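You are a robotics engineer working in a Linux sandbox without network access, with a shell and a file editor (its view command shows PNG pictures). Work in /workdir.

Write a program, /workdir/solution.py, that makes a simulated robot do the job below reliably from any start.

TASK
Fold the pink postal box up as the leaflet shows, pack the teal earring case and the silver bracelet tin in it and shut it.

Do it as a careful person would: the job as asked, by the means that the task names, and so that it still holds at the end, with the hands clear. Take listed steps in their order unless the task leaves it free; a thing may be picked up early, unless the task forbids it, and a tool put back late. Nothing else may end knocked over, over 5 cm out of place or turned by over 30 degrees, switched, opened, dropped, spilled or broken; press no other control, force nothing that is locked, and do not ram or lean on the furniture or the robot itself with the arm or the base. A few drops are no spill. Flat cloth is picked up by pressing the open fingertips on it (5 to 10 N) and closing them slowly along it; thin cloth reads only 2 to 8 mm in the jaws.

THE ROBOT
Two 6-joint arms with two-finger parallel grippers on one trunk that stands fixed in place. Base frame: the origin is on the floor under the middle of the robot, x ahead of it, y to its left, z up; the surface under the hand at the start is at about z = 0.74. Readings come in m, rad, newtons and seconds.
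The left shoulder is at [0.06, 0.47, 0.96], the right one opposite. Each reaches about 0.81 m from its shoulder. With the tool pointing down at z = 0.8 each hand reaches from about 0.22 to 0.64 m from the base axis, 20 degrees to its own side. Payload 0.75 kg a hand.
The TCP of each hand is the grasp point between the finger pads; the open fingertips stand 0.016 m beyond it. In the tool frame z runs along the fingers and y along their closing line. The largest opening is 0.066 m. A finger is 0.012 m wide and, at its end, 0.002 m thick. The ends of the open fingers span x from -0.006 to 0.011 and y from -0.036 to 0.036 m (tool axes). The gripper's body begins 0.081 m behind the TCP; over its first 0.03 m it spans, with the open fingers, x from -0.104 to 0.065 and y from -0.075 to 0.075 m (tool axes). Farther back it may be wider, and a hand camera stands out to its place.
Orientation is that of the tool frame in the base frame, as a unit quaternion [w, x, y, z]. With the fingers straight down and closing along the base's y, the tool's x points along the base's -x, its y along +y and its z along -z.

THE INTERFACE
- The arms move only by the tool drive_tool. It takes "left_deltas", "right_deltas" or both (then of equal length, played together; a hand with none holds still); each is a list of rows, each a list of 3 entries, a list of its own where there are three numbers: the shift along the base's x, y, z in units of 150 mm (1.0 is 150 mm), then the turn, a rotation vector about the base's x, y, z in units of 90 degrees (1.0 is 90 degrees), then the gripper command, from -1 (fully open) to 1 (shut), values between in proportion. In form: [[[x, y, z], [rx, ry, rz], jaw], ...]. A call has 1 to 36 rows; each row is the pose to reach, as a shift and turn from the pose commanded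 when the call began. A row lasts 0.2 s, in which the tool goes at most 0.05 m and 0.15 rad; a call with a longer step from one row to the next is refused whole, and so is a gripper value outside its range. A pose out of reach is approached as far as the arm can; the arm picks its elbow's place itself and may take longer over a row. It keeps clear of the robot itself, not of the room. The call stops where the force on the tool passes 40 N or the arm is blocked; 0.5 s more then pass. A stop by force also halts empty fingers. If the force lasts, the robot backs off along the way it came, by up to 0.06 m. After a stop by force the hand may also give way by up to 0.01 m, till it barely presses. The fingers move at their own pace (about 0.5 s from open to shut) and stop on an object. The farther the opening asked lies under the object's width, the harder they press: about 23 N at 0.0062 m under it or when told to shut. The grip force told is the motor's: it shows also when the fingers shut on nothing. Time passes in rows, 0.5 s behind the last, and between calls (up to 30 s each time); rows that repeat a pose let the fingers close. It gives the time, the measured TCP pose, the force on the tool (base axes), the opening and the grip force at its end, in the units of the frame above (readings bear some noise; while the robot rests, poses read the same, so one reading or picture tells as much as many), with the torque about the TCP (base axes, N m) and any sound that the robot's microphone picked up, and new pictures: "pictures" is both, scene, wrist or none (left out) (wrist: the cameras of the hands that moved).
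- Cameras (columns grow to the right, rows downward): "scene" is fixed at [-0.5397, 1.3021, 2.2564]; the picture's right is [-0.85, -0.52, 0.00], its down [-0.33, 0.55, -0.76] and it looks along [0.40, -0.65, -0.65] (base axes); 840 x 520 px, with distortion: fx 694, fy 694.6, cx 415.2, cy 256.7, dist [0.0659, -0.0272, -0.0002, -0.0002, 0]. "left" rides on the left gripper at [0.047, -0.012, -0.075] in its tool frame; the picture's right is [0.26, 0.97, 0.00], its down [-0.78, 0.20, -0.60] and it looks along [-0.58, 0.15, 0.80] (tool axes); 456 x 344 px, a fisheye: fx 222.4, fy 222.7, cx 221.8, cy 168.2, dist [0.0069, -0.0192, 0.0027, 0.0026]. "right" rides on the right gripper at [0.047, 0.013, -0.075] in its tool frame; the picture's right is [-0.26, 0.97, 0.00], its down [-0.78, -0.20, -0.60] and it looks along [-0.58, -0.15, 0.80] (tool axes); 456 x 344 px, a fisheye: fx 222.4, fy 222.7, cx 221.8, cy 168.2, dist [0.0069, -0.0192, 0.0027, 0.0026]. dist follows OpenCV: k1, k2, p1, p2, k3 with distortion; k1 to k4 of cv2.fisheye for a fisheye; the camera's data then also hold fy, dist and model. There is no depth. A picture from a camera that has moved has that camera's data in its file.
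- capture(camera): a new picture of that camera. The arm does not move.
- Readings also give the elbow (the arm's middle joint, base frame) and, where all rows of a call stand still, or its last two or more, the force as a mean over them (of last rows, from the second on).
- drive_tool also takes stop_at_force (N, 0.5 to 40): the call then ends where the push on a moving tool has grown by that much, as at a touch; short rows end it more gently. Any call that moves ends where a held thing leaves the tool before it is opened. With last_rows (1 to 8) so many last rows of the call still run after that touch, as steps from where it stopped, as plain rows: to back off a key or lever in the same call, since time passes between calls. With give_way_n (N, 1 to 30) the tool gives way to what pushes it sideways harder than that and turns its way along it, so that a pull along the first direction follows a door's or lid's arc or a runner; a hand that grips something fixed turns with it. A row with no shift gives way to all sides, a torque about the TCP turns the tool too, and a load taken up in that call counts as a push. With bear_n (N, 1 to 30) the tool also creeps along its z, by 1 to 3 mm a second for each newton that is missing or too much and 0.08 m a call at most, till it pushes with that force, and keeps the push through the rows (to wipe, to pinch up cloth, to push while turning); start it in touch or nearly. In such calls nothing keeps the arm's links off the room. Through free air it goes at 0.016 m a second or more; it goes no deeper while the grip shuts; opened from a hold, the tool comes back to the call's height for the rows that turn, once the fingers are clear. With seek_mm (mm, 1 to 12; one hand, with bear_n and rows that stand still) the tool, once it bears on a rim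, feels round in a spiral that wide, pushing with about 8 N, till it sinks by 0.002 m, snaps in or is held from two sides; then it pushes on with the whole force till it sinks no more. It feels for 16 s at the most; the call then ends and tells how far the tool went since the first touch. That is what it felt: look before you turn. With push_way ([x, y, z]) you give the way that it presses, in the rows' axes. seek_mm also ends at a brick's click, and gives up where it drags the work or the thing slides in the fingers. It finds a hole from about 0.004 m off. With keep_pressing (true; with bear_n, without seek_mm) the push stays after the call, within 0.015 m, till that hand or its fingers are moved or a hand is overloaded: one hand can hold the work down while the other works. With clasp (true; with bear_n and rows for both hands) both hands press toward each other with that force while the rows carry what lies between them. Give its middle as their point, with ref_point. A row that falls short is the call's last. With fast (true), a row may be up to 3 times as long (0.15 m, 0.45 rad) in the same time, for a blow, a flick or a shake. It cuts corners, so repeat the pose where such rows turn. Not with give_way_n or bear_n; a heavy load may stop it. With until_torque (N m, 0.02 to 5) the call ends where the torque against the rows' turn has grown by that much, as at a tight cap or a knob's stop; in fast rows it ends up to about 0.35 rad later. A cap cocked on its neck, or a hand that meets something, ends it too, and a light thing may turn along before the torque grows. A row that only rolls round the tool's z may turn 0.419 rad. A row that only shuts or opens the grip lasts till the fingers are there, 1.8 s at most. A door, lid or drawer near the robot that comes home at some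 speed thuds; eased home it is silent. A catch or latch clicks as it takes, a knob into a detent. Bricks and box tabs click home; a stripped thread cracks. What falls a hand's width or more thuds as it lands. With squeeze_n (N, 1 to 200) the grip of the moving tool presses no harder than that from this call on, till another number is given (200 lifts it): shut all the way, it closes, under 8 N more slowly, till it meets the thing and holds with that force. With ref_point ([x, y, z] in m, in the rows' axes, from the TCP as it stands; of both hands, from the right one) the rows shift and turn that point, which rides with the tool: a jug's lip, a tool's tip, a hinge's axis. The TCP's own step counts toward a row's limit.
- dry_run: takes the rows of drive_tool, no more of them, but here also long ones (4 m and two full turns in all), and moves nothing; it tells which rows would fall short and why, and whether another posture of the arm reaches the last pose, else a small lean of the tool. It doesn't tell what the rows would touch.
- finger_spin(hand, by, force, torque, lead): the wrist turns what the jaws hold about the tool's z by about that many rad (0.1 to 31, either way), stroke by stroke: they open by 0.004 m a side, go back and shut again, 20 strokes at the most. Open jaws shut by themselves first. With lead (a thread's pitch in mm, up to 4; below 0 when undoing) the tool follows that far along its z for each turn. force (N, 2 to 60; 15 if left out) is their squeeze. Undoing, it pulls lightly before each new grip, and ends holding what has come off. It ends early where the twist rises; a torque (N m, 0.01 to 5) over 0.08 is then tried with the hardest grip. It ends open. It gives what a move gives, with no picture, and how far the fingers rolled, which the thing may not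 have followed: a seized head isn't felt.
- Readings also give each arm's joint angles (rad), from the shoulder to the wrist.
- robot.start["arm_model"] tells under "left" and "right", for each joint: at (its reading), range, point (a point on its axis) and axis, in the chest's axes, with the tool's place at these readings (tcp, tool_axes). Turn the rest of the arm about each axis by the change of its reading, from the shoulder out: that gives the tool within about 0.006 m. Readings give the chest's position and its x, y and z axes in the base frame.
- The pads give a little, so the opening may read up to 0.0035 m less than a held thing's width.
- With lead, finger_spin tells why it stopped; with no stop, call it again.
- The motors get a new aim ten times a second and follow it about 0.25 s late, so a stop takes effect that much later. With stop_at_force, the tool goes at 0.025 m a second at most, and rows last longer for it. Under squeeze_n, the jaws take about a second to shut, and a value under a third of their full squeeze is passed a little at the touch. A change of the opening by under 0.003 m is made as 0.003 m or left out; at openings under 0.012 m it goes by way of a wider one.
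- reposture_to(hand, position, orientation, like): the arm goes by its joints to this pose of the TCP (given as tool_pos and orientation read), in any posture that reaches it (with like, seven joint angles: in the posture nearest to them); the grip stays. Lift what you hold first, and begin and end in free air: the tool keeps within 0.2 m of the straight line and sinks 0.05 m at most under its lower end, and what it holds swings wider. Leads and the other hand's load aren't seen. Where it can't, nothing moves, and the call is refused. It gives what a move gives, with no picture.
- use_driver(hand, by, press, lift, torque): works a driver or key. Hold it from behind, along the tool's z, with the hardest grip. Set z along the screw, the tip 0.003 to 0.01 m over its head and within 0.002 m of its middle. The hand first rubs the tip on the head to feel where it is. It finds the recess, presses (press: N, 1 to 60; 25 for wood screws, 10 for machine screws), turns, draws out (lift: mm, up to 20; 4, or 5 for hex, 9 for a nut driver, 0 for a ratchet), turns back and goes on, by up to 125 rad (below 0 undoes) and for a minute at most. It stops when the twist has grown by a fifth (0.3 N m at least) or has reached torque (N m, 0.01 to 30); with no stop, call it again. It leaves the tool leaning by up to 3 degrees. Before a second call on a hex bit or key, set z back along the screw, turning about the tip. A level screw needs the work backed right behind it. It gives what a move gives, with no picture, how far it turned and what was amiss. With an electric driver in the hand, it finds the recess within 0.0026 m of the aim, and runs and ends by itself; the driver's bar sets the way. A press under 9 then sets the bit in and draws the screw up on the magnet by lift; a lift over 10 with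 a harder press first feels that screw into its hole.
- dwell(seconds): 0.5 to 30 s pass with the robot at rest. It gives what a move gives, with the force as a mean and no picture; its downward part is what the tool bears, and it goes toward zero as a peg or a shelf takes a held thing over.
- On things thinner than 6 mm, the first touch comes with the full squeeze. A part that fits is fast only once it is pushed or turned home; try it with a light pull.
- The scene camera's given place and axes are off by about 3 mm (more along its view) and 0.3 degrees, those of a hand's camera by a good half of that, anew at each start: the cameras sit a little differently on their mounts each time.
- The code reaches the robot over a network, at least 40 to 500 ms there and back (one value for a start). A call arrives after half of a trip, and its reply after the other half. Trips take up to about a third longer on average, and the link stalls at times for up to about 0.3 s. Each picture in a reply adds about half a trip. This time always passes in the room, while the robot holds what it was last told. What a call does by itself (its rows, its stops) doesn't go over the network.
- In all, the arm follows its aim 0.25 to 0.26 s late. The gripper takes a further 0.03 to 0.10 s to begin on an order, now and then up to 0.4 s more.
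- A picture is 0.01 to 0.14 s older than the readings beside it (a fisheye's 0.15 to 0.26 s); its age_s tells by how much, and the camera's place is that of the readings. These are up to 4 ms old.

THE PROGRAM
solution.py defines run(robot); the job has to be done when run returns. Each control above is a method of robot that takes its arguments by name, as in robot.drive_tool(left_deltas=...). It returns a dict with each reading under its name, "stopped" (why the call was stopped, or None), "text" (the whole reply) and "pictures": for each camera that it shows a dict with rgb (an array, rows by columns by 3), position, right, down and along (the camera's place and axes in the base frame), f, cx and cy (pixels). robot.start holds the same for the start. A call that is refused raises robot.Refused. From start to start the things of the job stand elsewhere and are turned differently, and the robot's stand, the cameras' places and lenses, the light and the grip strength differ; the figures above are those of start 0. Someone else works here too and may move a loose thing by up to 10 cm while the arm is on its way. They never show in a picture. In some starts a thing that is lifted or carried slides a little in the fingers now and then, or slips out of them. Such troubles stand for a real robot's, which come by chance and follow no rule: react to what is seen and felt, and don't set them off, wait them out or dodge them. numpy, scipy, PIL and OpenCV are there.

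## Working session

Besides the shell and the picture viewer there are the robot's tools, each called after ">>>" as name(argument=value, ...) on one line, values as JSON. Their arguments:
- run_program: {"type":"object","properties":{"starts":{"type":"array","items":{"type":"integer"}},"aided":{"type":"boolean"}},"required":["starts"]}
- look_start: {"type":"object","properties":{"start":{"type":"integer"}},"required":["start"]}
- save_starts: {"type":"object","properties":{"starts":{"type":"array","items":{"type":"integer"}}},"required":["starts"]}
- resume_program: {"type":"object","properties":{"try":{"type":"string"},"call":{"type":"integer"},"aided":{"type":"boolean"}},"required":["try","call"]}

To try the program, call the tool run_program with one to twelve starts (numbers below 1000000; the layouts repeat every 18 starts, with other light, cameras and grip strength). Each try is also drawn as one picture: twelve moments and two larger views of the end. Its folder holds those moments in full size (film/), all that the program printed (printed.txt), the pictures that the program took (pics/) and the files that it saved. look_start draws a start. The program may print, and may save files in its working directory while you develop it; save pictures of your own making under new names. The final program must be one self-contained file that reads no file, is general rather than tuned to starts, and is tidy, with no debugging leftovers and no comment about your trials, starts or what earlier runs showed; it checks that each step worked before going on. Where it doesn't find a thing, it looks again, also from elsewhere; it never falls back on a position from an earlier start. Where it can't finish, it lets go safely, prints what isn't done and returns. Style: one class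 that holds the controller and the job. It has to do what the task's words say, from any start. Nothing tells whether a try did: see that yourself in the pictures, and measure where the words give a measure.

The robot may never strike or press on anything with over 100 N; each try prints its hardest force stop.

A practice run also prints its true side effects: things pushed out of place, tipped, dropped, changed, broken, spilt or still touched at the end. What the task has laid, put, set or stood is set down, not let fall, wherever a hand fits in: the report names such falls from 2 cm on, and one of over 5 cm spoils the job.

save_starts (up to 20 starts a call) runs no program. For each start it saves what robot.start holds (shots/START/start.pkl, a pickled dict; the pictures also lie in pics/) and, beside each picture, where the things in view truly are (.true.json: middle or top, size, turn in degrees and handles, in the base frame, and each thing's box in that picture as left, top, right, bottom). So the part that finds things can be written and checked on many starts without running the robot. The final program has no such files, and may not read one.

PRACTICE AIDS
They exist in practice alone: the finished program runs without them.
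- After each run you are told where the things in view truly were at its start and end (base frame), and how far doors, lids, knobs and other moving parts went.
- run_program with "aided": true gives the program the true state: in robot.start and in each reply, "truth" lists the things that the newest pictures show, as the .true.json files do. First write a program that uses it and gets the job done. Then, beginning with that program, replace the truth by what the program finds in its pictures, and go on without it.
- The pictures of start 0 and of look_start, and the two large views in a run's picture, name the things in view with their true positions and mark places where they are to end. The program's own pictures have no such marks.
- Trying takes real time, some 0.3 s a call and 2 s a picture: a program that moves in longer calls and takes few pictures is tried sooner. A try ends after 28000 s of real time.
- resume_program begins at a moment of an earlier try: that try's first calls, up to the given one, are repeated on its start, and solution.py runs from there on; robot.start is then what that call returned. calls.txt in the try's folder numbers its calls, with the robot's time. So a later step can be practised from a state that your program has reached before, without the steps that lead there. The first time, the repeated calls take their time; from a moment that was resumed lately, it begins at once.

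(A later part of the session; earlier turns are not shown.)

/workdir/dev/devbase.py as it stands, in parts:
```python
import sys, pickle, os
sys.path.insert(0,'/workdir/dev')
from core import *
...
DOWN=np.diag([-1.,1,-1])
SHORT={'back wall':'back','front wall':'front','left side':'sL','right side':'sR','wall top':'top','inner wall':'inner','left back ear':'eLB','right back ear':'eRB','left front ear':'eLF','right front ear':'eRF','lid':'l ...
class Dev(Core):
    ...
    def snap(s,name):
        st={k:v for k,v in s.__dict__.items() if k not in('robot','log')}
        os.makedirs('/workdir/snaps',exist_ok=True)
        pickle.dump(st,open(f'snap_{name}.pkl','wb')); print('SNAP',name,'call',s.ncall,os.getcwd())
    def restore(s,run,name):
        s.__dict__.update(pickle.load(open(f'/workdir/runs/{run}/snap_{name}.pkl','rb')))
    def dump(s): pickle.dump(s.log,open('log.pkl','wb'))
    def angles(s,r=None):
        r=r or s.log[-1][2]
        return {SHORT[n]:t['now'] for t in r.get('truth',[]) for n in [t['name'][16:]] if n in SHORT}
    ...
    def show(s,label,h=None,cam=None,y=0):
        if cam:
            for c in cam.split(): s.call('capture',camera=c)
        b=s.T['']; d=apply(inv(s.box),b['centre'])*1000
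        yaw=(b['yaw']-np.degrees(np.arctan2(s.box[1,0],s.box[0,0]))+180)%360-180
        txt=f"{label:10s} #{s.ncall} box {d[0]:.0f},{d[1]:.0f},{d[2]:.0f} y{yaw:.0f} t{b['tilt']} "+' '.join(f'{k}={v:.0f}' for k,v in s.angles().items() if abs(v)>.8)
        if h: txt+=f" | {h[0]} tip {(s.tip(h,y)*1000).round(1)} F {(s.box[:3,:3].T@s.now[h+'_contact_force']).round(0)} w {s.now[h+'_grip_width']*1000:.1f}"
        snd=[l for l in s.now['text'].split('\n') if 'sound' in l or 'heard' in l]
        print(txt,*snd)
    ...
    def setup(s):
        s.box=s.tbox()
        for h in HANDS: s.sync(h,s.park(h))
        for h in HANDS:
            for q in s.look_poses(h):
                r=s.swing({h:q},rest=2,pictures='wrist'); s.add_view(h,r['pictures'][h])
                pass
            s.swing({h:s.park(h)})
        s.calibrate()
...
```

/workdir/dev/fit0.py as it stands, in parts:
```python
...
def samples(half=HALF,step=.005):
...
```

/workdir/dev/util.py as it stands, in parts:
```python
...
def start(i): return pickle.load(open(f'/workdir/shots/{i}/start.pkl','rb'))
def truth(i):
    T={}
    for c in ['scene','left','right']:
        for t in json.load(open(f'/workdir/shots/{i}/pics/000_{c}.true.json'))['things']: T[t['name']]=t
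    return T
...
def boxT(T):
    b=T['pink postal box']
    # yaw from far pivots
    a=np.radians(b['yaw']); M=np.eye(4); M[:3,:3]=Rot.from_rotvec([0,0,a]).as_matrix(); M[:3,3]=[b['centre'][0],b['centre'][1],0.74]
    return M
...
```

```bash
mkdir -p /workdir/src; cd /workdir/src; cat > a_head.py <<'E'
"""Fold the pink postal box, pack the earring case and the bracelet tin, and shut it.

Box frame: origin under the middle of the floor, x along the long side, y toward the lid, z up.
"""
from itertools import product

import cv2
import numpy as np
from scipy.ndimage import map_coordinates
from scipy.optimize import least_squares
from scipy.spatial.transform import Rotation

MM = 1e-3
EX, EY, EZ = np.eye(3)
TABLE = .74
CARD = 2.9 * MM

HANDS = ('left', 'right')
OTHER = {'left': 'right', 'right': 'left'}
SIDE = {'left': -1, 'right': 1}
JOINTS = [0, 1, 3, 4, 5, 6]
UPPER, BEND, FORE, HAND = .3059, .1959, .3001, .1997
TIP, OPEN = .016, .066
STIFF = np.array([100, 265, 227, 35, 45, 20.])       # N m / rad
BAND = np.array([4.5, 13, 9.3, 3, 3, 4.5]) * 1e-3    # rad that friction lets a joint trail
PARK = np.array([.25, -.2, 1.9, 0, 1.4, .25])
DOWN = np.diag([-1., 1, -1])

# The hand as balls: x, y, z, radius (mm, tool frame) and the finger that each rides on.
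BALLS = np.array(
    [(x, s * y, z, r, s) for s in (1, -1) for x, y, z, r in (
        (4.5, 2, 10, 4), (0, 4, -3, 5), (9, 4, -3, 5), (-6, 9, -20, 8), (13, 9, -20, 8),
        (-12, 13, -38, 10), (17, 13, -38, 10), (-16, 15, -57, 12), (19, 15, -57, 12))]
    + [(x, y, -94, 21, 0) for x in (-17, 9) for y in (-56, -28, 0, 28, 56)]
    + [(53, 0, -85, 21, 0), (-85, 0, -120, 33, 0), (-48, 0, -128, 20, 0),
       (-3, 0, -132, 38, 0), (0, 0, -168, 38, 0), (0, 0, -200, 44, 0)], float) * [MM, MM, MM, MM, 1]

# Panels of the blank (mm): parent, a point of the crease, the way out from it, and the outline.
PANELS = {
    'floor': (None, (0, -61.5), (0, 1), [(-86.5, -61.5), (86.5, -61.5), (86.5, 61.5), (-86.5, 61.5)]),
    'front': ('floor', (0, -61.5), (0, -1), [(86.5, -61.5), (-86.5, -61.5), (-86.5, -119.4), (86.5, -119.4)]),
    'top': ('front', (0, -119.4), (0, -1), [(83.5, -119.4), (-83.5, -119.4), (-83.5, -126.3), (83.5, -126.3)]),
    'inner': ('top', (0, -126.3), (0, -1), [(83.5, -126.3), (-83.5, -126.3), (-82, -182.5), (82, -182.5)]),
    'back': ('floor', (0, 61.5), (0, 1), [(-86.5, 61.5), (86.5, 61.5), (86.5, 119.5), (-86.5, 119.5)]),
    'lid': ('back', (0, 119.5), (0, 1), [(-82.3, 119.5), (82.3, 119.5), (82.3, 232.8), (-82.3, 232.8)]),
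    'flap': ('lid', (0, 232.8), (0, 1), [(-78, 232.8), (78, 232.8), (66, 283), (-66, 283)]),
    **{name + mark: (parent + mark * (parent == 'side'), (s * x, y), (s * u, v), [(s * a, b) for a, b in outline][::s])
       for s, mark in ((1, '+'), (-1, '-')) for name, parent, (x, y), (u, v), outline in (
           ('side', 'floor', (86.5, 0), (1, 0), [(86.5, -58.2), (144.5, -58.2), (144.5, 58.2), (86.5, 58.2)]),
           ('front ear', 'side', (116, -58.2), (0, -1), [(143, -58.2), (89, -58.2), (89, -117), (134, -117), (143, -103)]),
           ('back ear', 'side', (116, 58.2), (0, 1), [(89, 58.2), (143, 58.2), (143, 103), (134, 117), (89, 117)]),
           ('wing', 'lid', (82.3, 176.5), (1, 0),
            [(82.3, 125), (86, 126), (100, 134), (115, 151), (126, 174), (131, 195), (131, 210), (82.3, 229)]))}}


class Stuck(Exception):
    """The job cannot go on."""


def unit(v):
    return np.asarray(v, float) / np.linalg.norm(v, axis=-1, keepdims=True)


def rot(v):
    v = np.asarray(v, float)
    return cv2.Rodrigues(v)[0] if v.ndim == 1 else Rotation.from_rotvec(v).as_matrix()


def turn(axis, degrees):
    return rot(np.multiply.outer(np.radians(degrees), axis))


def pose(p=(0, 0, 0), R=np.eye(3)):
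    T = np.zeros(np.broadcast_shapes(np.shape(p)[:-1], np.shape(R)[:-2]) + (4, 4))
    T[..., :3, :3], T[..., :3, 3], T[..., 3, 3] = R, p, 1
    return T


def inv(T):
    return pose(-T[:3, :3].T @ T[:3, 3], T[:3, :3].T)


def apply(T, P):
    return np.asarray(P) @ T[:3, :3].T + T[:3, 3]


def nudge(x):
    return pose(x[:3], rot(x[3:]))


def gap(A, B):
    return np.r_[A[:3, 3] - B[:3, 3], Rotation.from_matrix(A[:3, :3] @ B[:3, :3].T).as_rotvec()]


def shifted(T, d):
    return pose(T[:3, 3] + d[:3], rot(d[3:]) @ T[:3, :3])


def raised(T, height):
    return pose(T[..., :3, 3] + EZ * height, T[..., :3, :3])


def flat_pose(x, y, yaw):
    return pose((x, y, TABLE), rot(EZ * yaw))


def heading(T):
    return np.arctan2(T[1, 0], T[0, 0])


def by_tip(P, R, y=0.):
    """Tool pose that has the lower corner of the fingertip at tool y on the point P."""
    x = (4.5 - 5.5 * np.tanh(8 * R[..., 2, 0])) * MM
    return pose(P - R[..., 0] * x[..., None] - R[..., 1] * np.asarray(y)[..., None] - R[..., 2] * TIP, R)


def crease(name):
    """Frame of a panel in the flat blank: x out from its crease, y along it."""
    _, point, out, _ = PANELS[name]
    u = np.r_[out, 0.]
    return pose(np.r_[np.array(point) * MM, CARD / 2], np.column_stack([u, np.cross(EZ, u), EZ]))


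CREASES = {name: crease(name) for name in PANELS}
OUTLINES = {name: apply(inv(CREASES[name]), np.c_[np.array(p[3]) * MM, np.zeros(len(p[3]))])[:, :2]
            for name, p in PANELS.items()}
LINKS = {name: inv(CREASES[p[0]]) @ CREASES[name] for name, p in PANELS.items() if p[0]}


def panel_frames(angles):
    """Frames of all panels in the box frame, for fold angles in degrees."""
    frames = {'floor': CREASES['floor']}
    for name, link in LINKS.items():
        frames[name] = frames[PANELS[name][0]] @ link @ pose(R=rot(-EY * np.radians(angles.get(name, 0))))
    return frames


def box_distance(P, low, high):
    """Signed distance from points to a block that is square to the axes."""
    d = np.maximum(low - P, P - high)
    return np.sqrt((np.maximum(d, 0) ** 2).sum(-1)) + np.minimum(d.max(-1), 0)


def project(pic, T, P):
    Q = (np.asarray(P) - T[:3, 3]) @ T[:3, :3]
    k = pic['dist']
    if pic['model'] == 'fisheye':
        r = np.hypot(Q[..., 0], Q[..., 1]) + 1e-12
        a = np.arctan2(r, Q[..., 2])
        b = np.minimum(a * a, 2.5)
        s = a * (1 + b * (k[0] + b * (k[1] + b * (k[2] + b * k[3])))) / r
    else:
        z = np.maximum(Q[..., 2], 1e-3)
        b = np.minimum((Q[..., 0] ** 2 + Q[..., 1] ** 2) / z ** 2, 1.5)
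        s = (1 + b * (k[0] + b * (k[1] + b * k[4]))) / z
    return np.stack([pic['f'] * Q[..., 0] * s + pic['cx'], pic['fy'] * Q[..., 1] * s + pic['cy']], -1)


def camera_pose(pic):
    u, _, v = np.linalg.svd(np.column_stack([pic['right'], pic['down'], pic['along']]))
    return pose(pic['position'], u @ v)


E
cat > b_arm.py <<'E'
class BoxPacker:
    def __init__(self, robot):
        self.robot, self.now = robot, robot.start
        chest, model = np.array(self.now['chest position']), robot.start['arm_model']
        self.shoulder = {h: chest + model[h]['point'][1] for h in HANDS}
        self.limits = np.array(model['right']['range'])[JOINTS]
        self.mount = {h: inv(self.reading(h)) @ camera_pose(self.now['pictures'][h]) for h in HANDS}
        self.cmd = {h: self.reading(h) for h in HANDS}       # pose last sent to the robot
        self.aim = {h: self.joints(h) for h in HANDS}        # joint angles that it was meant to give
        self.width = {h: OPEN for h in HANDS}
        self.push = {h: np.zeros(3) for h in HANDS}
        self.bias = {h: np.zeros(6) for h in HANDS}
        self.lag = {h: np.zeros(6) for h in HANDS}
        self.calib = {h: np.zeros(20) for h in HANDS}        # joint offsets, sag, arm's foot, camera's seat
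        self.held = {h: None for h in HANDS}                 # where a hand holds the box down
        self.views, self.blocks = [], []
        self.box, self.angles = None, {name: 0. for name in LINKS}

    # ---------------------------------------------------------------- kinematics

    def call(self, name, **args):
        reply = getattr(self.robot, name)(**args)
        if 'left_tool_pos' in reply:
            self.now = reply
        return reply

    def reading(self, h):
        q = self.now[h + '_orientation']
        return pose(self.now[h + '_tool_pos'], Rotation.from_quat([*q[1:], q[0]]).as_matrix())

    def joints(self, h):
        return np.array(self.now[h + '_joint angles'])[JOINTS]

    def fk(self, h, q):
        s = SIDE[h]
        Rz = rot(EZ * s * q[0])
        a, b = q[1] + BEND, q[1] + q[2]
        wrist = Rz @ [UPPER * np.sin(a) + FORE * np.sin(b), 0, UPPER * np.cos(a) + FORE * np.cos(b)]
        R = Rz @ rot(EY * b) @ rot(EZ * s * q[3]) @ rot(EY * q[4]) @ rot(EZ * s * q[5])
        return pose(self.shoulder[h] + wrist + HAND * R[:, 2], R)

    def ik(self, h, T):
        """Joint angles for an array of poses; the elbow stops at straight where they are too far."""
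        w = T[..., :3, 3] - HAND * T[..., :3, 2] - self.shoulder[h]
        c = np.clip(((w * w).sum(-1) - UPPER ** 2 - FORE ** 2) / (2 * UPPER * FORE), -1, 1)
        elbow = np.arccos(c)
        a = np.arctan2(np.hypot(w[..., 0], w[..., 1]), w[..., 2]) - np.arctan2(FORE * np.sin(elbow), UPPER + FORE * c)
        yaw = np.arctan2(w[..., 1], w[..., 0])
        cy, sy, cb, sb = np.cos(yaw), np.sin(yaw), np.cos(a + elbow), np.sin(a + elbow)
        forearm = np.stack([cy * cb, sy * cb, -sb, -sy, cy, 0 * cy, cy * sb, sy * sb, cb], -1)
        W = forearm.reshape(yaw.shape + (3, 3)) @ T[..., :3, :3]
        s = SIDE[h]
        return np.stack([s * yaw, a - BEND, elbow + BEND, s * np.arctan2(W[..., 1, 2], W[..., 0, 2]),
                         np.arccos(np.clip(W[..., 2, 2], -1, 1)), s * np.arctan2(W[..., 2, 1], -W[..., 2, 0])], -1)

    def jacobian(self, h, q):
        """Motion of the fingertips per joint, a row each."""
        tip = apply(self.fk(h, q), EZ * TIP)
        return np.array([apply(self.fk(h, q + 1e-4 * e), EZ * TIP) - tip for e in np.eye(6)]) / 1e-4

    def true_pose(self, h, q, c=None):
        c = self.calib[h] if c is None else c
        reach = UPPER * np.sin(q[1] + BEND) + FORE * np.sin(q[1] + q[2])
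        sag = np.array([0, c[6] * (reach - .5), c[7] * (np.sin(q[1] + q[2]) - .8), 0, 0, 0])
        S = pose(self.shoulder[h])
        return S @ nudge(c[8:14]) @ inv(S) @ self.fk(h, q + c[:6] + sag)

    def tool(self, h):
        """Where the tool truly is now."""
        q = self.joints(h)
        return shifted(self.true_pose(h, q), gap(self.reading(h), self.fk(h, q)))

    def solve(self, h, T):
        """Joint readings at which the tool truly is at T."""
        q = self.ik(h, T)
        for _ in range(2):
            q = self.ik(h, shifted(T, gap(self.fk(h, q), self.true_pose(h, q))))
        return q

    @staticmethod
    def sag(q):
        """The command beyond q that bears the arm's weight."""
        b = q[1] + q[2]
        hand = np.sin(b) * np.cos(q[4]) + np.cos(b) * np.sin(q[4]) * np.cos(q[3])
        shoulder = .042 * UPPER * np.sin(q[1] + BEND) + .0135 * np.sin(b) + .004 * hand
        return -np.array([0, shoulder, .0095 * np.sin(b) + .002 * hand, 0, .004 * hand, 0])

    # ---------------------------------------------------------------- motion

    def rows_for(self, h, steps):
        """Commands that lead through steps of (joints, opening, push) in spite of sag and friction."""
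        rows, last = [], self.cmd[h]
        for i, (q, width, push) in enumerate(steps):
            step = q - self.aim[h]
            share = np.clip(np.abs(step) / .002, 0, 1)
            self.lag[h] = self.lag[h] * (1 - share) + share * np.sign(step) * BAND
            resting = i == len(steps) - 1 and i > 1 and steps[i - 2][0] is q
            load = self.jacobian(h, q) @ push / STIFF if push.any() else 0
            T = self.fk(h, q + self.lag[h] * (not resting) + self.sag(q) + self.bias[h] + load)
            d = gap(T, last)
            n = int(max(np.linalg.norm(d[:3]) / .049, np.linalg.norm(d[3:]) / .147)) + 1
            rows += [(shifted(last, d * j / n), width) for j in range(1, n + 1)]
            last, self.aim[h], self.push[h] = T, q, push
        return rows

    def play(self, tracks, **options):
        """Drive one or both arms through their steps."""
        tracks = {h: self.rows_for(h, steps) for h, steps in tracks.items()}
        n = max(map(len, tracks.values()))
        for i in range(0, n, 36):
            args = dict(options)
            if i + 36 < n:
                args.pop('pictures', None)
            for h, rows in tracks.items():
                part = (rows + rows[-1:] * n)[i:min(i + 36, n)]
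                deltas = [(gap(T, self.cmd[h]), width) for T, width in part]
                args[h + '_deltas'] = [[(d[:3] / .15).tolist(), (d[3:] / (np.pi / 2)).tolist(),
                                        float(np.clip(1 - 2 * width / OPEN, -1, 1))] for d, width in deltas]
                self.cmd[h], self.width[h] = part[-1]
            reply = self.call('drive_tool', **args)
            if reply['stopped'] or 'short' in reply['text']:
                print('STOP', reply['stopped'], [l for l in reply['text'].split('\n') if 'short' in l])
                for h in tracks:
                    self.cmd[h], self.aim[h], self.lag[h] = self.reading(h), self.joints(h), np.zeros(6)
                    self.push[h] = np.zeros(3)
                break
        return reply

    def line(self, h, ways, speed):
        """Steps along straight lines through ways of (true pose, opening, push)."""
        steps, last = [], (self.true_pose(h, self.aim[h]), self.width[h], self.push[h])
        for T, width, push in ways:
            d = gap(T, last[0])
            n = int(max(np.linalg.norm(d[:3]) / (speed * .2), np.linalg.norm(d[3:]) / min(.12, speed * 2),
                        abs(width - last[1]) / (speed * .4))) + 1
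            for t in np.arange(1, n + 1) / n:
                steps.append((self.solve(h, shifted(last[0], d * t)), last[1] + t * (width - last[1]),
                              last[2] + t * (push - last[2])))
            last = T, width, push
        return steps

    def follow(self, h, ways, speed=.08, rest=2, **options):
        steps = self.line(h, ways, speed)
        return self.play({h: steps + steps[-1:] * rest}, **options)

    def move(self, h, T, speed=.08, width=None, push=(0, 0, 0), **options):
        return self.follow(h, [(T, self.width[h] if width is None else width, np.array(push, float))], speed, **options)

    def swing(self, h, postures, width=None):
        """Steps through postures by the joints."""
        qs = [self.aim[h]]
        for q in postures:
            q0 = qs[-1]
            n = int((np.abs(q - q0) / [.12, .12, .12, .14, .14, .2]).max()) + 2
            qs += [q0 + (q - q0) * (1 - np.cos(np.pi * i / n)) / 2 for i in range(1, n + 1)]
        steps = [(q, self.width[h] if width is None else width, np.zeros(3)) for q in qs[1:]]
        return steps + steps[-1:] * 2

    def sync(self, h, q):
        """Go to a posture by the robot's own means, which also makes the commanded pose known."""
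        T = self.fk(h, q + self.sag(q))
        x = Rotation.from_matrix(T[:3, :3]).as_quat()
        self.call('reposture_to', hand=h, position=T[:3, 3].tolist(), orientation=[x[3], *x[:3]],
                  like=np.insert(q, 2, 0).tolist())
        self.cmd[h], self.aim[h], self.lag[h], self.bias[h] = T, q, np.zeros(6), np.zeros(6)

    def settle(self, h, tol=1 * MM, tries=2):
        """In free air: correct what the arm is still off its aim."""
        q = self.aim[h]
        for _ in range(tries):
            if np.linalg.norm(gap(self.fk(h, q), self.reading(h))[:3]) < tol:
                break
            at = self.ik(h, self.reading(h))
            self.bias[h] = np.clip(self.bias[h] + (q - at) * np.abs(self.lag[h] / BAND), -.02, .02)
            self.aim[h] = at
            self.play({h: [(q, self.width[h], np.zeros(3))] * 3})

E
cat > c_plan.py <<'E'
    # ---------------------------------------------------------------- planning

    def balls(self, h, T, width):
        """Middles and radii of the balls that stand for hand and forearm at an array of poses."""
        local = BALLS[:, :3] + np.multiply.outer(np.asarray(width) / 2, BALLS[:, 4:] * EY)
        hand = local @ np.swapaxes(T[..., :3, :3], -1, -2) + T[..., None, :3, 3]
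        q = self.ik(h, T)
        yaw, a = SIDE[h] * q[..., 0], q[..., 1] + BEND
        elbow = self.shoulder[h] + UPPER * np.stack([np.cos(yaw) * np.sin(a), np.sin(yaw) * np.sin(a), np.cos(a)], -1)
        wrist = hand[..., -1:, :]
        forearm = wrist + np.array([[.18], [.36], [.55]]) * (elbow[..., None, :] - wrist)
        return np.concatenate([hand, forearm], -2), np.r_[BALLS[:, 3], .04, .04, .04]

    def room_clearance(self, P, r):
        """Least distance of the balls from the robot's platform and the things that stand about."""
        d = box_distance(P, np.array([-1, -.62, .785]), np.array([.18, .62, .835])) - .012
        for T, low, high in self.blocks:
            d = np.minimum(d, box_distance(apply(inv(T), P), low, high))
        return (d - r).min(-1)

    def card_clearance(self, P, r, angles):
        d = P[..., 2] - TABLE - CARD
        for name, frame in panel_frames(angles).items():
            if frame[2, 2] < .999 or frame[2, 3] > CARD:
                low, high = np.r_[OUTLINES[name].min(0), -CARD / 2], np.r_[OUTLINES[name].max(0), CARD / 2]
                d = np.minimum(d, box_distance(apply(inv(self.box @ frame), P), low, high))
        return (d - r).min(-1)

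    def posture_cost(self, q):
        """Zero for easy postures; grows toward full stretch, a straight wrist and the joints' ends."""
        room = np.minimum(q - self.limits[:, 0], self.limits[:, 1] - q).min(-1)
        return (np.maximum(0, .95 - q[..., 2]) / .3) ** 4 + (np.maximum(0, .7 - q[..., 4]) / .2) ** 4 \
            + (np.maximum(0, .35 - room) / .15) ** 4

    def judge(self, h, T, widths, states, touching):
        """Cost of each of N paths of K poses. Balls nearer to the tip than 'touching' may meet the card."""
        q = self.ik(h, T)
        cost = self.posture_cost(q).max(1) + 100 * (np.abs(np.diff(q, axis=1)) > 2).any((1, 2))
        keep = np.flatnonzero(cost < 20)
        P, r = self.balls(h, T[keep], widths)
        far = np.r_[BALLS[:, 2] < TIP - touching, [True] * 3]
        card = np.min([self.card_clearance(P[:, k, far], r[far], a) for k, a in enumerate(states)], 0)
        room = self.room_clearance(P, r).min(1)
        cost[keep] += (np.maximum(0, .006 - card) / .005) ** 2 + (np.maximum(0, .02 - room) / .01) ** 2
        return cost

    @staticmethod
    def apart(A, ra, B, rb):
        """Least distances between each of the sets of balls A and each of B."""
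        B, rb = B.reshape(-1, 3), np.tile(rb, len(B))
        out = []
        for a in A:
            d2 = (a * a).sum(1)[:, None] + (B * B).sum(1) - 2 * a @ B.T
            out.append((np.sqrt(np.maximum(d2, 0)) - ra[:, None]).min(0) - rb)
        return np.array(out)

    def crowding(self, h, T, widths, g, U, width):
        """Cost of hand h's N paths against hand g's M poses."""
        (A, ra), (B, rb) = self.balls(h, T, widths), self.balls(g, U, width)
        A, ra = A.reshape(len(A), -1, 3), np.tile(ra, A.shape[1])
        d = self.apart(np.float32(A), np.float32(ra), np.float32(B), np.float32(rb)).reshape(len(A), len(B), -1).min(2)
        return (np.maximum(0, .035 - d) / .01) ** 2

    def holds(self, h, panel, spots):
        """Ways to press the shut fingers on a panel at spots (x, y in mm, cost), in the box frame."""
        toward = apply(inv(self.box), self.shoulder[h])
        grid = np.array(list(product(range(len(spots)), (10, 22, 34, 44, 54), range(-60, 61, 20), range(0, 360, 45))))
        spot = np.array(spots, float)[grid[:, 0]]
        P = np.c_[spot[:, :2] * MM, np.full(len(spot), CARD)]
        away = np.degrees(np.arctan2(P[:, 1] - toward[1], P[:, 0] - toward[0]))
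        R = turn(EZ, away + grid[:, 2]) @ turn(-EY, grid[:, 1]) @ DOWN @ turn(EZ, grid[:, 3])
        T, cost = by_tip(P, R), spot[:, 2] + (grid[:, 1] / 55) ** 2 + (grid[:, 2] / 120) ** 2
        if self.held[h] and self.held[h][0] == panel:
            at = apply(self.held[h][1], EZ * TIP)[:2] / MM
            near = np.argmin(np.linalg.norm(spot[:, :2] - at, axis=1))
            if np.linalg.norm(spot[near, :2] - at) < 15:
                return np.r_[T, [self.held[h][1]]], np.r_[cost, spot[near, 2] - .5]
        return T, cost

    def choose(self, paths, costs, widths, states, touching, panel=None, spots=None, hands=HANDS):
        """The best of the paths (box frame), its hand, and a hold for the other hand."""
        best = (np.inf,)
        for h in hands:
            cost = costs + self.judge(h, self.box @ paths, widths, states, touching)
            top = np.argsort(cost)[:60]
            if cost[top[0]] >= min(best[0], 20):
                continue
            if spots is None:
                best = cost[top[0]], h, top[0], None
                continue
            g = OTHER[h]
            U, hold_cost = self.holds(g, panel, spots)
            hold_cost = hold_cost + self.judge(g, self.box @ np.stack([U, raised(U, .04)], 1), np.zeros(2), states[:1] * 2, .012)
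            fair = np.argsort(hold_cost)[:700]
            fair = np.r_[fair[:40], fair[40::6]]
            W = np.repeat(self.box @ U[fair, None], len(states), 1)
            hold_cost = hold_cost[fair] + self.judge(g, W, np.zeros(len(states)), states, .012)
            total = cost[top, None] + hold_cost + self.crowding(h, self.box @ paths[top], widths, g, W[:, 0], 0)
            i, j = np.unravel_index(np.argmin(total), total.shape)
            if total[i, j] < best[0]:
                best = total[i, j], h, top[i], (panel, U[fair[j]])
        self.planned = best
        if best[0] > 20:
            raise Stuck('no way for the hands to get at the box')
        return best[1:]

    def travel(self, h, T, width=None, **options):
        """Go through free air to the true pose T, round the box and the other arm."""
        self.let_go(h)
        goal, here = self.solve(h, T), self.aim[h]
        widest = max(self.width[h], width or 0)
        B, rb = self.balls(OTHER[h], self.true_pose(OTHER[h], self.aim[OTHER[h]]), self.width[OTHER[h]])

        def drawn(q, up, back):
            A = self.fk(h, q)
            return self.ik(h, pose(A[:3, 3] + EZ * up + back * unit((self.shoulder[h] - A[:3, 3]) * [1, 1, 0]), A[:3, :3]))

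        best = (np.inf,)
        for extra, via in enumerate(([], [drawn(here, .06, .03), drawn(goal, .06, .03)],
                                     [drawn(here, .1, .12), drawn(goal, .1, .12)],
                                     [drawn(here, .1, .03), PARK, drawn(goal, .1, .03)])):
            steps = self.swing(h, via + [goal], width)
            qs = np.array([step[0] for step in steps])
            P, r = self.balls(h, np.array([self.true_pose(h, q) for q in qs]), widest)
            d = np.min([self.room_clearance(P, r), self.card_clearance(P, r, self.angles),
                        self.apart(P, r, B[None], rb).min(1) - .01], 0)
            cost = .2 * extra + (max(0, min(.025, d[0], d[-1]) - d.min()) / .008) ** 2 + 10 * (qs[:, 4].min() < .35)
            if cost < best[0]:
                best = cost, steps
        return self.play({h: best[1]}, **options)

    def let_go(self, h):
        if self.held[h]:
            self.held[h] = None
            T = self.true_pose(h, self.aim[h])
            self.follow(h, [(raised(T, up), 0., np.zeros(3)) for up in (.002, .012, .08)], rest=0)

    def park(self, h):
        if np.abs(self.aim[h] - PARK).max() > .1:
            self.travel(h, self.true_pose(h, PARK))

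    def hold(self, h, hold):
        """Press the box on the table with the shut fingers."""
        if self.held[h] and np.allclose(self.held[h][1], hold[1]):
            return
        T = self.box @ hold[1]
        self.make_room(OTHER[h], h, np.array([T, raised(T, .08)]), np.zeros(2))
        self.travel(h, raised(T, .08), 0.)
        self.move(h, raised(T, .008))
        self.settle(h, 2 * MM)
        self.move(h, T, .03, rest=1)
        self.move(h, T, push=-14 * EZ, rest=3)
        self.held[h] = hold

    def make_room(self, g, h, path, widths):
        """Take hand g away if it stands in the way of hand h's path."""
        if self.crowding(h, path[None], widths, g, self.true_pose(g, self.aim[g])[None], self.width[g])[0, 0] > .3:
            self.park(g)

E
cat > d_fold.py <<'E'
    # ---------------------------------------------------------------- folding

    def fold_flap(self, name, stations, spots):
        """Lift a flap that lies on the table by its edge and fold it over till it stands by itself."""
        H = CREASES[name]
        length = OUTLINES[name][:, 0].max()
        grid = np.array(list(product(stations, (8, 15, 24), range(-45, 46, 15), (1, -1))), float)
        station, ramp, lean, finger = grid.T
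        R = H[:3, :3] @ turn(EY, ramp) @ turn(EZ, -90 * finger) @ DOWN @ turn(EY, lean)

        def at(angle, radius, i=slice(None)):
            a = np.radians(angle)
            P = apply(H, np.stack(np.broadcast_arrays(radius * np.cos(a), station[i] * MM, radius * np.sin(a)), -1))
            return by_tip(P, R[i], finger[i] * OPEN / 2)

        marks = (0, 45, 90, 130, 165)
        paths = np.stack([at(a, length - .012 * (a > 0)) for a in marks], 1)
        costs = ((ramp - 15) / 15) ** 2 + (lean / 45) ** 2 + ((station - np.mean(stations)) / 80) ** 2
        states = [{**self.angles, name: a} for a in marks]
        h, i, hold = self.choose(paths, costs, np.full(len(marks), OPEN), states, .08, PANELS[name][0], spots)
        self.note(name, h, grid[i], hold)
        self.hold(OTHER[h], hold)
        self.travel(h, self.box @ raised(at(0, length, i), .07), OPEN)
        self.look(h)

        def way(angle, radius, inward=0., up=0., lower=0.):
            a = np.radians(angle)
            push = (self.box @ H)[:3, :3] @ (-inward * np.array([np.cos(a), 0, np.sin(a)]) + up * EZ)
            return self.box @ raised(at(angle, radius, i), -lower), OPEN, push

        for attempt in range(4):
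            self.follow(h, [way(0, length + .006, lower=-.006)])
            self.settle(h)
            self.follow(h, [way(0, length + .005, lower=.003)], .03)
            self.show('down', h, finger[i] * OPEN / 2)
            self.follow(h, [way(0, length + .003, 5, lower=.002)], .01, rest=1)
            self.show('push', h, finger[i] * OPEN / 2)
            self.follow(h, [way(a, length, 4, 1) for a in (8, 16, 24)], .05, rest=0)
            self.show('lift', h, finger[i] * OPEN / 2)
            self.follow(h, [way(22, length + .016), way(8, length + .016)], .06)
            self.look(h)
            self.show('free', h, finger[i] * OPEN / 2)
            if self.angles[name] > 4:
                break
        self.follow(h, [way(1, length + .008, lower=.001), way(1, length - .001, 1, lower=.001)], .03)
        self.show('under', h, finger[i] * OPEN / 2)
        self.follow(h, [way(15, length - .003), way(30, length - .005), way(45, length - .008)]
                    + [way(a, length - .012) for a in (60, 80, 100, 120, 140, 155, 168)], .06)
        self.show('over', h, finger[i] * OPEN / 2)
        self.follow(h, [way(a, length - .012) for a in (150, 130, 110, 90, 70)] + [way(65, length + .04)], .1)
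        self.look(h)
        self.show('done', h, finger[i] * OPEN / 2)

E
cat > /workdir/dev/dev2.py <<'E'
import sys, pickle, os, glob, time
SRC=''.join(open(f).read() for f in sorted(glob.glob('/workdir/src/[a-y]_*.py')))
open('/workdir/dev/_all.py','w').write(SRC)
exec(compile(SRC,'/workdir/dev/_all.py','exec'))
sys.path.insert(0,'/workdir/dev')
np.set_printoptions(suppress=True,precision=3,linewidth=200)
NAMES={'back wall':'back','front wall':'front','left side':'side-','right side':'side+','wall top':'top','inner wall':'inner','left back ear':'back ear-','right back ear':'back ear+','left front ear':'front ear-','right front ear':'front ear+','lid':'lid','lid flap':'flap','left lid wing':'wing-','right lid wing':'wing+'}
AB={'back ear-':'eB-','back ear+':'eB+','front ear-':'eF-','front ear+':'eF+','side-':'s-','side+':'s+','wing-':'w-','wing+':'w+'}
class Dev(BoxPacker):
    def __init__(s,robot):
        s.log=[('start',{},robot.start,None)]; s.ncall=0
        if robot.start.get('t',1)==0: super().__init__(robot)
        else: s.robot=robot; s.now=robot.start
        s.T={}; s.tang={}; s.upd(robot.start)
    def upd(s,r):
        if r.get('truth'):
            s.seen={}
            for t in r['truth']:
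                n=t['name'].replace('pink postal box','').strip(); s.T[n]=t
                if n in NAMES: s.tang[NAMES[n]]=t['now']; s.seen[NAMES[n]]=t
            if len(s.seen)>=3: s.tpose=s.fitbox()
    def fitbox(s):
        F=panel_frames(s.tang); A=np.array([F[n][:3,3] for n in s.seen]); B=np.array([t['pivot'] for t in s.seen.values()])
        a,b=A.mean(0),B.mean(0); A=A-a; B=B-b
        yaw=np.arctan2((A[:,0]*B[:,1]-A[:,1]*B[:,0]).sum(),(A[:,:2]*B[:,:2]).sum())
        p=b-rot(EZ*yaw)@a
        return flat_pose(p[0],p[1],yaw)
    def call(s,name,**k):
        r=super().call(name,**k); s.ncall+=1; s.upd(r)
        s.log.append((name,k,r,dict(tool={h:s.tool(h) for h in HANDS},q={h:s.joints(h) for h in HANDS},box=s.box,tpose=s.tpose,tang=dict(s.tang),angles=dict(s.angles),calib={h:s.calib[h].copy() for h in HANDS})))
        return r
    def snap(s,name):
        st={k:v for k,v in s.__dict__.items() if k not in('robot','log')}
        pickle.dump(st,open(f'snap_{name}.pkl','wb')); print('SNAP',name,'call',s.ncall,os.getcwd()[-12:])
    def restore(s,run,name):
        s.__dict__.update(pickle.load(open(f'/workdir/runs/{run}/snap_{name}.pkl','rb')))
    def dump(s): pickle.dump((s.log,s.mount),open('log.pkl','wb'))
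    def note(s,name,h,par,hold):
        print('PLAN',name,h,par,'cost %.1f'%s.planned[0],'' if hold is None else f'hold {(apply(hold[1],EZ*TIP)[:2]*1000).round()} z{hold[1][:3,2].round(1)}')
    quiet=False
    def show(s,label,h=None,y=0,cam=None):
        if s.quiet: return
        for c in (cam or h or 'scene').split(): s.call('capture',camera=c)
        d=inv(s.box)@s.tpose; b=s.T.get('',{})
        txt=f"{label:6s}#{s.ncall} box {d[0,3]*1000:.0f},{d[1,3]*1000:.0f},{np.degrees(heading(d)):.1f}"+(f" t{b['tilt']}" if b.get('tilt') else '')+' '+' '.join(f'{AB.get(k,k)}={v:.0f}' for k,v in s.tang.items() if abs(v)>.8 and (k in s.seen) and abs(v-s.shown.get(k,0))>1.5)
        s.shown.update({k:v for k,v in s.tang.items() if abs(v-s.shown.get(k,0))>1.5})
        if h:
            T=inv(s.tpose)@s.tool(h); x=(4.5-5.5*np.tanh(8*T[2,0]))*MM
            txt+=f" | {h[0]} {(apply(T,[x,y,TIP])*1000).round(1)} F{(s.box[:3,:3].T@s.now[h+'_contact_force']).round(0)} w{s.now[h+'_grip_width']*1000:.0f}"
        snd=[l for l in s.now['text'].split('\n') if 'sound' in l or 'heard' in l or 'click' in l]
        print(txt,*snd)
    shown={}
    def look(s,h):
        s.call('capture',camera=h); s.box=s.tpose; s.angles.update(s.tang)
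    def look_poses(s,h):
        c=s.box[:3,3]; d=c-s.shoulder[h]; az=np.arctan2(d[1],d[0]); out=[]
        for yaw,tilt,roll,dist in ((-.9,.3,.35,.15),(0,.1,0,.14),(.9,.3,-.35,.15),(.3,.7,-.3,.13),(0,.4,0,.2),(-.3,.7,.3,.13)):
            for back in np.arange(0,.3,.02):
                R=rot(EZ*az)@rot(-EY*tilt)@rot(EX*roll)@DOWN@rot(EZ*yaw)
                T=pose(c-unit(R@[-.35,0,1])*dist-rot(EZ*az)@EX*back,R)
                T[2,3]=max(T[2,3],.85)
                q=s.ik(h,T)
                if q[2]>.7: out.append(q); break
        return out
    def add_view(s,h,pic):
        import fit0
        q=s.joints(h); T0=s.tool(h)@s.mount[h]@nudge(s.calib[h][14:])
        T,n,e,(m,nn,ok,_,rr,seg)=fit0.fit(pic,s.box,T0)
        S,N,_=fit0.samples(); P=apply(s.box,np.c_[S,np.full(len(S),.003)])[ok]
        J=np.column_stack([((project(pic,T@nudge(x*1e-5),P)-project(pic,T,P))*nn[ok]).sum(1)/1e-5 for x in np.eye(6)])
        cov=np.linalg.inv(J.T@J/1.5**2+np.eye(6))+np.diag([.0007]*3+[.002]*3)**2
        s.views.append((h,q,inv(s.box)@T,np.linalg.inv(np.linalg.cholesky(cov))))
    def calibrate(s):
        pri=np.r_[.02,.02,.02,.04,.04,.04,.02,.02,[.002]*3,[.005]*3,[.0012]*3,[.003]*3]
        for h in HANDS:
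            V=[v for v in s.views if v[0]==h]
            def errs(c):
                out=[]
                for _,q,C,W in V: out.append(W@gap(inv(s.box@C)@s.true_pose(h,q,c)@s.mount[h]@nudge(c[14:]),np.eye(4)))
                return np.concatenate(out)
            r=least_squares(lambda c:np.r_[errs(c),c/pri],s.calib[h],x_scale=pri,loss='soft_l1',f_scale=2); s.calib[h]=r.x
            print(h,'offs',np.degrees(r.x[:6]).round(2),'rms',np.sqrt(np.mean(errs(r.x)**2)).round(2))
    def setup(s):
        b=s.T['']; s.box=flat_pose(b['centre'][0],b['centre'][1],np.radians(b['yaw'])); s.tpose=s.box
        for h in HANDS: s.sync(h,PARK)
        s.look('left')
        for h in HANDS:
            for q in s.look_poses(h):
                r=s.play({h:s.swing(h,[q])},pictures='wrist'); s.add_view(h,r['pictures'][h])
            s.play({h:s.swing(h,[PARK])})
        s.calibrate()
def main(robot,f):
    s=Dev(robot)
    try: f(s)
    finally: s.dump()
E
cd /workdir; cat > solution.py <<'E'
import sys; sys.path.insert(0,'/workdir/dev')
from dev2 import *
def job(s):
    s.setup(); s.snap('cal')
    for m,k in (('+',1),('-',-1)):
        s.fold_flap('side'+m,(-40,-20,0,20,40),[(-k*x,y,0) for x in (5,30) for y in (-40,0,40)])
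        s.snap('side'+m)
def run(robot): main(robot,job)
E
cat > dev/off.py <<'E'
# offline planner test
from dev2 import *
import util
class R: pass
def mk(i):
    r=R(); r.start=util.start(i); s=Dev(r); s.box=util.boxT(util.truth(i)); s.aim={h:PARK for h in HANDS}
    return s
class Halt(Exception): pass
def halt(*a,**k): raise Halt
if __name__=='__main__':
  for i in (3,5,0,13):
    s=mk(i); s.hold=halt
    for m,k in (('+',1),('-',-1)):
        t=time.time()
        try: s.fold_flap('side'+m,(-40,-20,0,20,40),[(-k*x,y,0) for x in (5,30) for y in (-40,0,40)])
        except Halt: pass
        except Stuck: print('stuck',s.planned[:2])
        s.angles['side'+m]=88; print(time.time()-t)
E
cd dev; python3 off.py
```

```text
PLAN side+ left [-20.  15.  45.   1.] cost 1.3 hold [-5. 40.] z[ 0.  -0.2 -1. ]
0.2117476463317871
PLAN side- right [-40.  15.  30.   1.] cost 0.9 hold [ 28. -44.] z[-0.2  0.1 -1. ]
0.20855259895324707
PLAN side+ left [-40.   8.   0.   1.] cost 1.3 hold [-29.  40.] z[ 0.1 -0.7 -0.7]
0.3496248722076416
PLAN side- right [-40.   8.  45.   1.] cost 5.9 hold [ 30. -40.] z[-0.1  0.1 -1. ]
0.40229320526123047
PLAN side+ left [-40.   8.  45.   1.] cost 1.6 hold [-5. 40.] z[-0.  -0.2 -1. ]
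0.18675637245178223
PLAN side- right [-20.  15. -30.  -1.] cost 1.2 hold [  4. -39.] z[-0.   0.4 -0.9]
0.40383243560791016
PLAN side+ right [40. 24. 30. -1.] cost 2.3 hold [ -4. -40.] z[ 0.5  0.2 -0.8]
0.3475193977355957
PLAN side- left [40. 24.  0. -1.] cost 1.4 hold [30. 39.] z[-0.3 -0.2 -0.9]
0.19122576713562012
```

>>> run_program(starts=[3], aided=true)

```text
start 3: the program ran to its end; ended at 193 s after 138 calls; force stops 0; side effects: post box is still touched; picture: runs/016_start3/film.png
truly, at the start (base frame, m): pink postal box middle [0.387, 0.05, 0.741], turned 160.0 degrees; teal earring case middle [0.391, -0.354, 0.757], turned 170.0 degrees; pink postal box inside top [0.387, 0.048, 0.743], turned 160.0 degrees; silver bracelet tin middle [0.366, -0.441, 0.757], turned 164.0 degrees; pink postal box back wall middle [0.356, -0.035, 0.741], turned to -0.0 degrees (shut 90.0, open 0.0); grey order pad middle [0.378, -0.398, 0.744], turned 164.0 degrees; pink postal box right side middle [0.279, 0.09, 0.741], turned to -0.0 degrees (shut 90.0, open 0.0); pink postal box right back ear middle [0.248, 0.008, 0.741], turned to 0.0 degrees (shut 90.0, open 0.0); pink postal box front wall middle [0.419, 0.135, 0.741], turned to -0.0 degrees (shut 90.0, open 0.0); pink postal box left side middle [0.496, 0.01, 0.741], turned to -0.0 degrees (shut 90.0, open 0.0); pink postal box lid flap middle [0.298, -0.191, 0.741], turned to -0.0 degrees (shut 90.0, open 0.0); pink postal box lid middle [0.326, -0.115, 0.741], turned to -0.0 degrees (shut 90.0, open 0.0); pink postal box right front ear middle [0.309, 0.172, 0.741], turned to -0.0 degrees (shut 90.0, open 0.0); pink postal box left back ear middle [0.465, -0.072, 0.741],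 turned to 0.0 degrees (shut 90.0, open 0.0); pink postal box wall top middle [0.43, 0.165, 0.741], turned to -0.0 degrees (shut 90.0, open 0.0); pink postal box left lid wing middle [0.421, -0.154, 0.741], turned to 0.0 degrees (shut 90.0, open 0.0)
truly, at the end (base frame, m): pink postal box middle [0.38, 0.05, 0.741], turned 154.0 degrees; pink postal box inside top [0.379, 0.049, 0.743], turned 154.0 degrees; pink postal box front wall middle [0.419, 0.132, 0.742], turned to 0.0 degrees (shut 90.0, open 0.0); pink postal box wall top middle [0.433, 0.161, 0.742], turned to -0.0 degrees (shut 90.0, open 0.0); pink postal box right front ear middle [0.314, 0.18, 0.742], turned to 0.0 degrees (shut 90.0, open 0.0); pink postal box right side middle [0.275, 0.101, 0.742], turned to 0.0 degrees (shut 90.0, open 0.0); pink postal box inner wall middle [0.447, 0.19, 0.742], turned to -0.0 degrees (shut 90.0, open 0.0); pink postal box left back ear middle [0.445, -0.079, 0.742], turned to 0.1 degrees (shut 90.0, open 0.0); pink postal box left side middle [0.484, 0.0, 0.742], turned to 1.3 degrees (shut 90.0, open 0.0); pink postal box back wall middle [0.34, -0.031, 0.741], turned to 0.0 degrees (shut 90.0, open 0.0); pink postal box left front ear middle [0.522, 0.079, 0.742], turned to 0.0 degrees (shut 90.0, open 0.0); pink postal box right back ear middle [0.237, 0.022, 0.742], turned to 0.0 degrees (shut 90.0, open 0.0); pink postal box left lid wing middle [0.394, -0.156, 0.742], turned to 0.0 degrees (shut 90.0, open 0.0); pink postal box lid middle [0.303, -0.108, 0.742], turned to -0.0 degrees (shut 90.0, open 0.0); pink postal box right lid wing middle [0.209, -0.066, 0.742], turned to 0.0 degrees (shut 90.0, open 0.0); leaflet middle [0.683, -0.132, 0.873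], turned -91.0 degrees
truly, parts that move: pink postal box back wall turns from 90 (shut) to 0 (open) degrees: -0 at the start, -0 to 0.1 on the way, 0 at the end; pink postal box right side turns from 90 (shut) to 0 (open) degrees: -0 at the start, -0 to 0.4 on the way, 0 at the end; pink postal box right back ear turns from 90 (shut) to 0 (open) degrees: 0 at the start, 0 to 0.1 on the way, 0 at the end; pink postal box front wall turns from 90 (shut) to 0 (open) degrees: -0 at the start, -0 to -0 on the way, 0 at the end; pink postal box left side turns from 90 (shut) to 0 (open) degrees: -0 at the start, -0 to 1.3 on the way, 1.3 at the end; pink postal box lid flap turns from 90 (shut) to 0 (open) degrees: -0 at the start, -0 to -0 on the way, 0 at the end; pink postal box lid turns from 90 (shut) to 0 (open) degrees: -0 at the start, -0.1 to -0 on the way, -0 at the end; pink postal box right front ear turns from 90 (shut) to 0 (open) degrees: -0 at the start, -0 to -0 on the way, 0 at the end
2.] w66
down  #39 box 0,0,0.0  | l [149.3 -40.9  -0.6] F[-1.  1.  2.] w66
push  #41 box -0,0,-0.0  | l [143.9 -40.6   0.4] F[ 8. -3.  4.] w66
lift  #43 box -0,-0,-0.1  | l [133.1 -39.3  27.6] F[ 1.  0. -4.] w66
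free  #46 box 0,0,0.0  | l [160.7 -42.6  12.3] F[-0. -2. -1.] w66
down  #49 box -0,-0,0.0  | l [148.7 -39.9  -0.7] F[ 1. -0.  0.] w66
push  #51 box -0,-0,-0.0  | l [144.  -40.6  -0.3] F[10. -4.  2.] w66
lift  #53 box -0,-0,-0.1  | l [132.6 -40.6  26.6] F[ 2.  1. -5.] w66
free  #56 box 0,0,0.0  | l [161.  -40.5  10.5] F[ 0. -1. -2.] w66
down  #61 box 0,0,0.0  | l [152.7 -40.7  -0.6] F[ 1.  1. -0.] w66
push  #63 box 0,0,0.0  | l [144.2 -43.1   1.3] F[ 6. -4.  2.] w66
lift  #65 box 0,0,0.0  | l [135.9 -41.1  27.4] F[ 2.  0. -5.] w66
free  #68 box 0,0,0.0  | l [163.4 -41.9  11.1] F[-1.  1. -3.] w66
under #70 box 0,0,0.0  | l [145.5 -41.8   2.5] F[-0.  2. -2.] w66
over  #72 box 0,0,0.0  | l [ 44.1 -40.1  12.5] F[ 1. -0. -0.] w66
done  #75 box 0,0,0.0  | l [131.  -42.   90.8] F[0. 2. 0.] w66
SNAP side+ call 75 s/016_start3
PLAN side- right [-40.  15.  30.   1.] cost 0.9 hold [ 28. -44.] z[-0.2  0.1 -1. ]
down  #89 box 0,-0,-0.1  | r [-151.8   40.     3.8] F[6. 9. 4.] w66
push  #91 box 0,-0,-0.1  | r [-150.    39.6    4.1] F[-7. -3.  1.] w66
lift  #93 box 3,0,-1.4  | r [-129.2   34.3   18. ] F[ -6. -11.  -4.] w66
free  #96 box 0,0,-0.0  | r [-166.    35.5   10.6] F[-3. -3. -1.] w66
down  #101 box 0,-0,0.0  | r [-150.3   38.     4.4] F[6. 9. 3.] w66
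push  #103 box 0,0,-0.1  | r [-143.5   36.6    4.2] F[-10. -10.  -3.] w66
lift  #105 box 2,1,-1.3  | r [-122.    31.1   23.3] F[ -6. -11.  -4.] w66
free  #108 box 0,0,-0.0  | r [-161.    32.5   14.1] F[-1. -3. -0.] w66
down  #113 box 0,0,-0.0  | r [-151.3   36.5    4.1] F[-1. -2. -0.] w66
push  #115 box 0,0,0.0  | r [-143.7   37.1    4. ] F[ -9. -10.  -4.] w66
lift  #117 box 2,1,-1.3  | r [-124.5   33.1   23.2] F[-5. -9. -5.] w66
free  #120 box 0,0,0.0  | r [-161.7   32.7   15.1] F[-1. -0. -1.] w66
down  #124 box 0,0,0.0  | r [-150.3   40.2    4.4] F[2. 4. 2.] w66
push  #126 box 0,0,-0.0  | r [-143.8   39.     4.1] F[ -8. -10.  -4.] w66
lift  #128 box 1,1,-1.2  | r [-124.2   33.8   22.4] F[ -5. -10.  -5.] w66
free  #131 box 0,0,-0.0  | r [-162.    34.9   16.6] F[1. 1. 0.] w66
under #133 box 0,0,-0.0  | r [-145.1   41.6    4.1] F[1. 4. 0.] w66
over  #135 box 0,-0,-0.0  | r [-42.8  40.6  14.7] F[-1. -2. -1.] w66
done  #138 box 0,0,0.0  | r [-130.2   39.5   92.7] F[-2. -4. -2.] w66
SNAP side- call 138 s/016_start3
```

```bash
cd /workdir; head -8 runs/016_start3/printed.txt; cat > solution.py <<'E'
import sys; sys.path.insert(0,'/workdir/dev')
from dev2 import *
def job(s):
    s.restore('016_start3','cal')
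    H=CREASES['side+']; L=.058; h='left'
    s.hold('right',('floor',by_tip(np.array([-.02,.045,CARD]),turn(EZ,-90)@turn(-EY,40)@DOWN@turn(EZ,90))))
    s.snap('held')
    for ramp,lean,finger,N in ((12,0,1,5),(3,0,1,5),(25,0,1,5),(12,15,1,5),(12,-15,1,5),(12,30,1,5),(3,30,1,5),(25,30,1,5),(12,30,1,9),(12,0,1,2.5)):
        R=H[:3,:3]@turn(EY,ramp)@turn(EZ,-90*finger)@DOWN@turn(EY,lean)
        def way(angle,radius,inward=0.,up=0.,lower=0.):
            a=np.radians(angle); push=(s.box@H)[:3,:3]@(-inward*np.array([np.cos(a),0,np.sin(a)])+up*EZ)
            return s.box@raised(by_tip(apply(H,[radius*np.cos(a),-.03,radius*np.sin(a)]),R,finger*OPEN/2),-lower),OPEN,push
        y=finger*OPEN/2; print(ramp,lean,finger,N)
        s.travel(h,raised(way(0,L+.006)[0],.03),OPEN); s.look(h)
        s.follow(h,[way(0,L+.006,lower=-.006)]); s.settle(h)
        s.follow(h,[way(0,L+.005,lower=.004)],.03)
        s.follow(h,[way(0,L+.003,N+1,lower=.003)],.01,rest=1); s.show('push',h,y)
        s.follow(h,[way(a,L,N,1) for a in (6,12)],.05,rest=0); s.show('lift',h,y)
        s.follow(h,[way(12,L+.012),way(30,L+.012)],.06)
        if s.tang['side+']>1:
            s.follow(h,[way(35,L-.01),way(0,L-.015,up=-3)],.06); s.follow(h,[way(30,L)],.06)
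def run(robot): main(robot,job)
E
```

```text
left offs [-0.5   0.79 -0.44  0.45  2.4   0.16] rms 0.6
right offs [-0.25 -0.56  0.25  0.62  1.04 -0.32] rms 0.83
SNAP cal call 17 s/016_start3
PLAN side+ left [-40.   8.   0.   1.] cost 1.2 hold [-29.  40.] z[ 0.2 -0.5 -0.8]
down  #27 box 0,0,0.0  | l [149.7 -39.6  -0.7] F[ 2. -2.  1.] w66
push  #29 box 0,0,-0.0  | l [143.9 -37.5   0. ] F[ 9. -4.  5.] w66
lift  #31 box -0,-0,-0.1  | l [133.5 -38.4  27.2] F[ 1.  0. -5.] w66
free  #34 box 0,0,0.0  | l [160.5 -40.9  11.2] F[ 0. -1. -2.] w66
```

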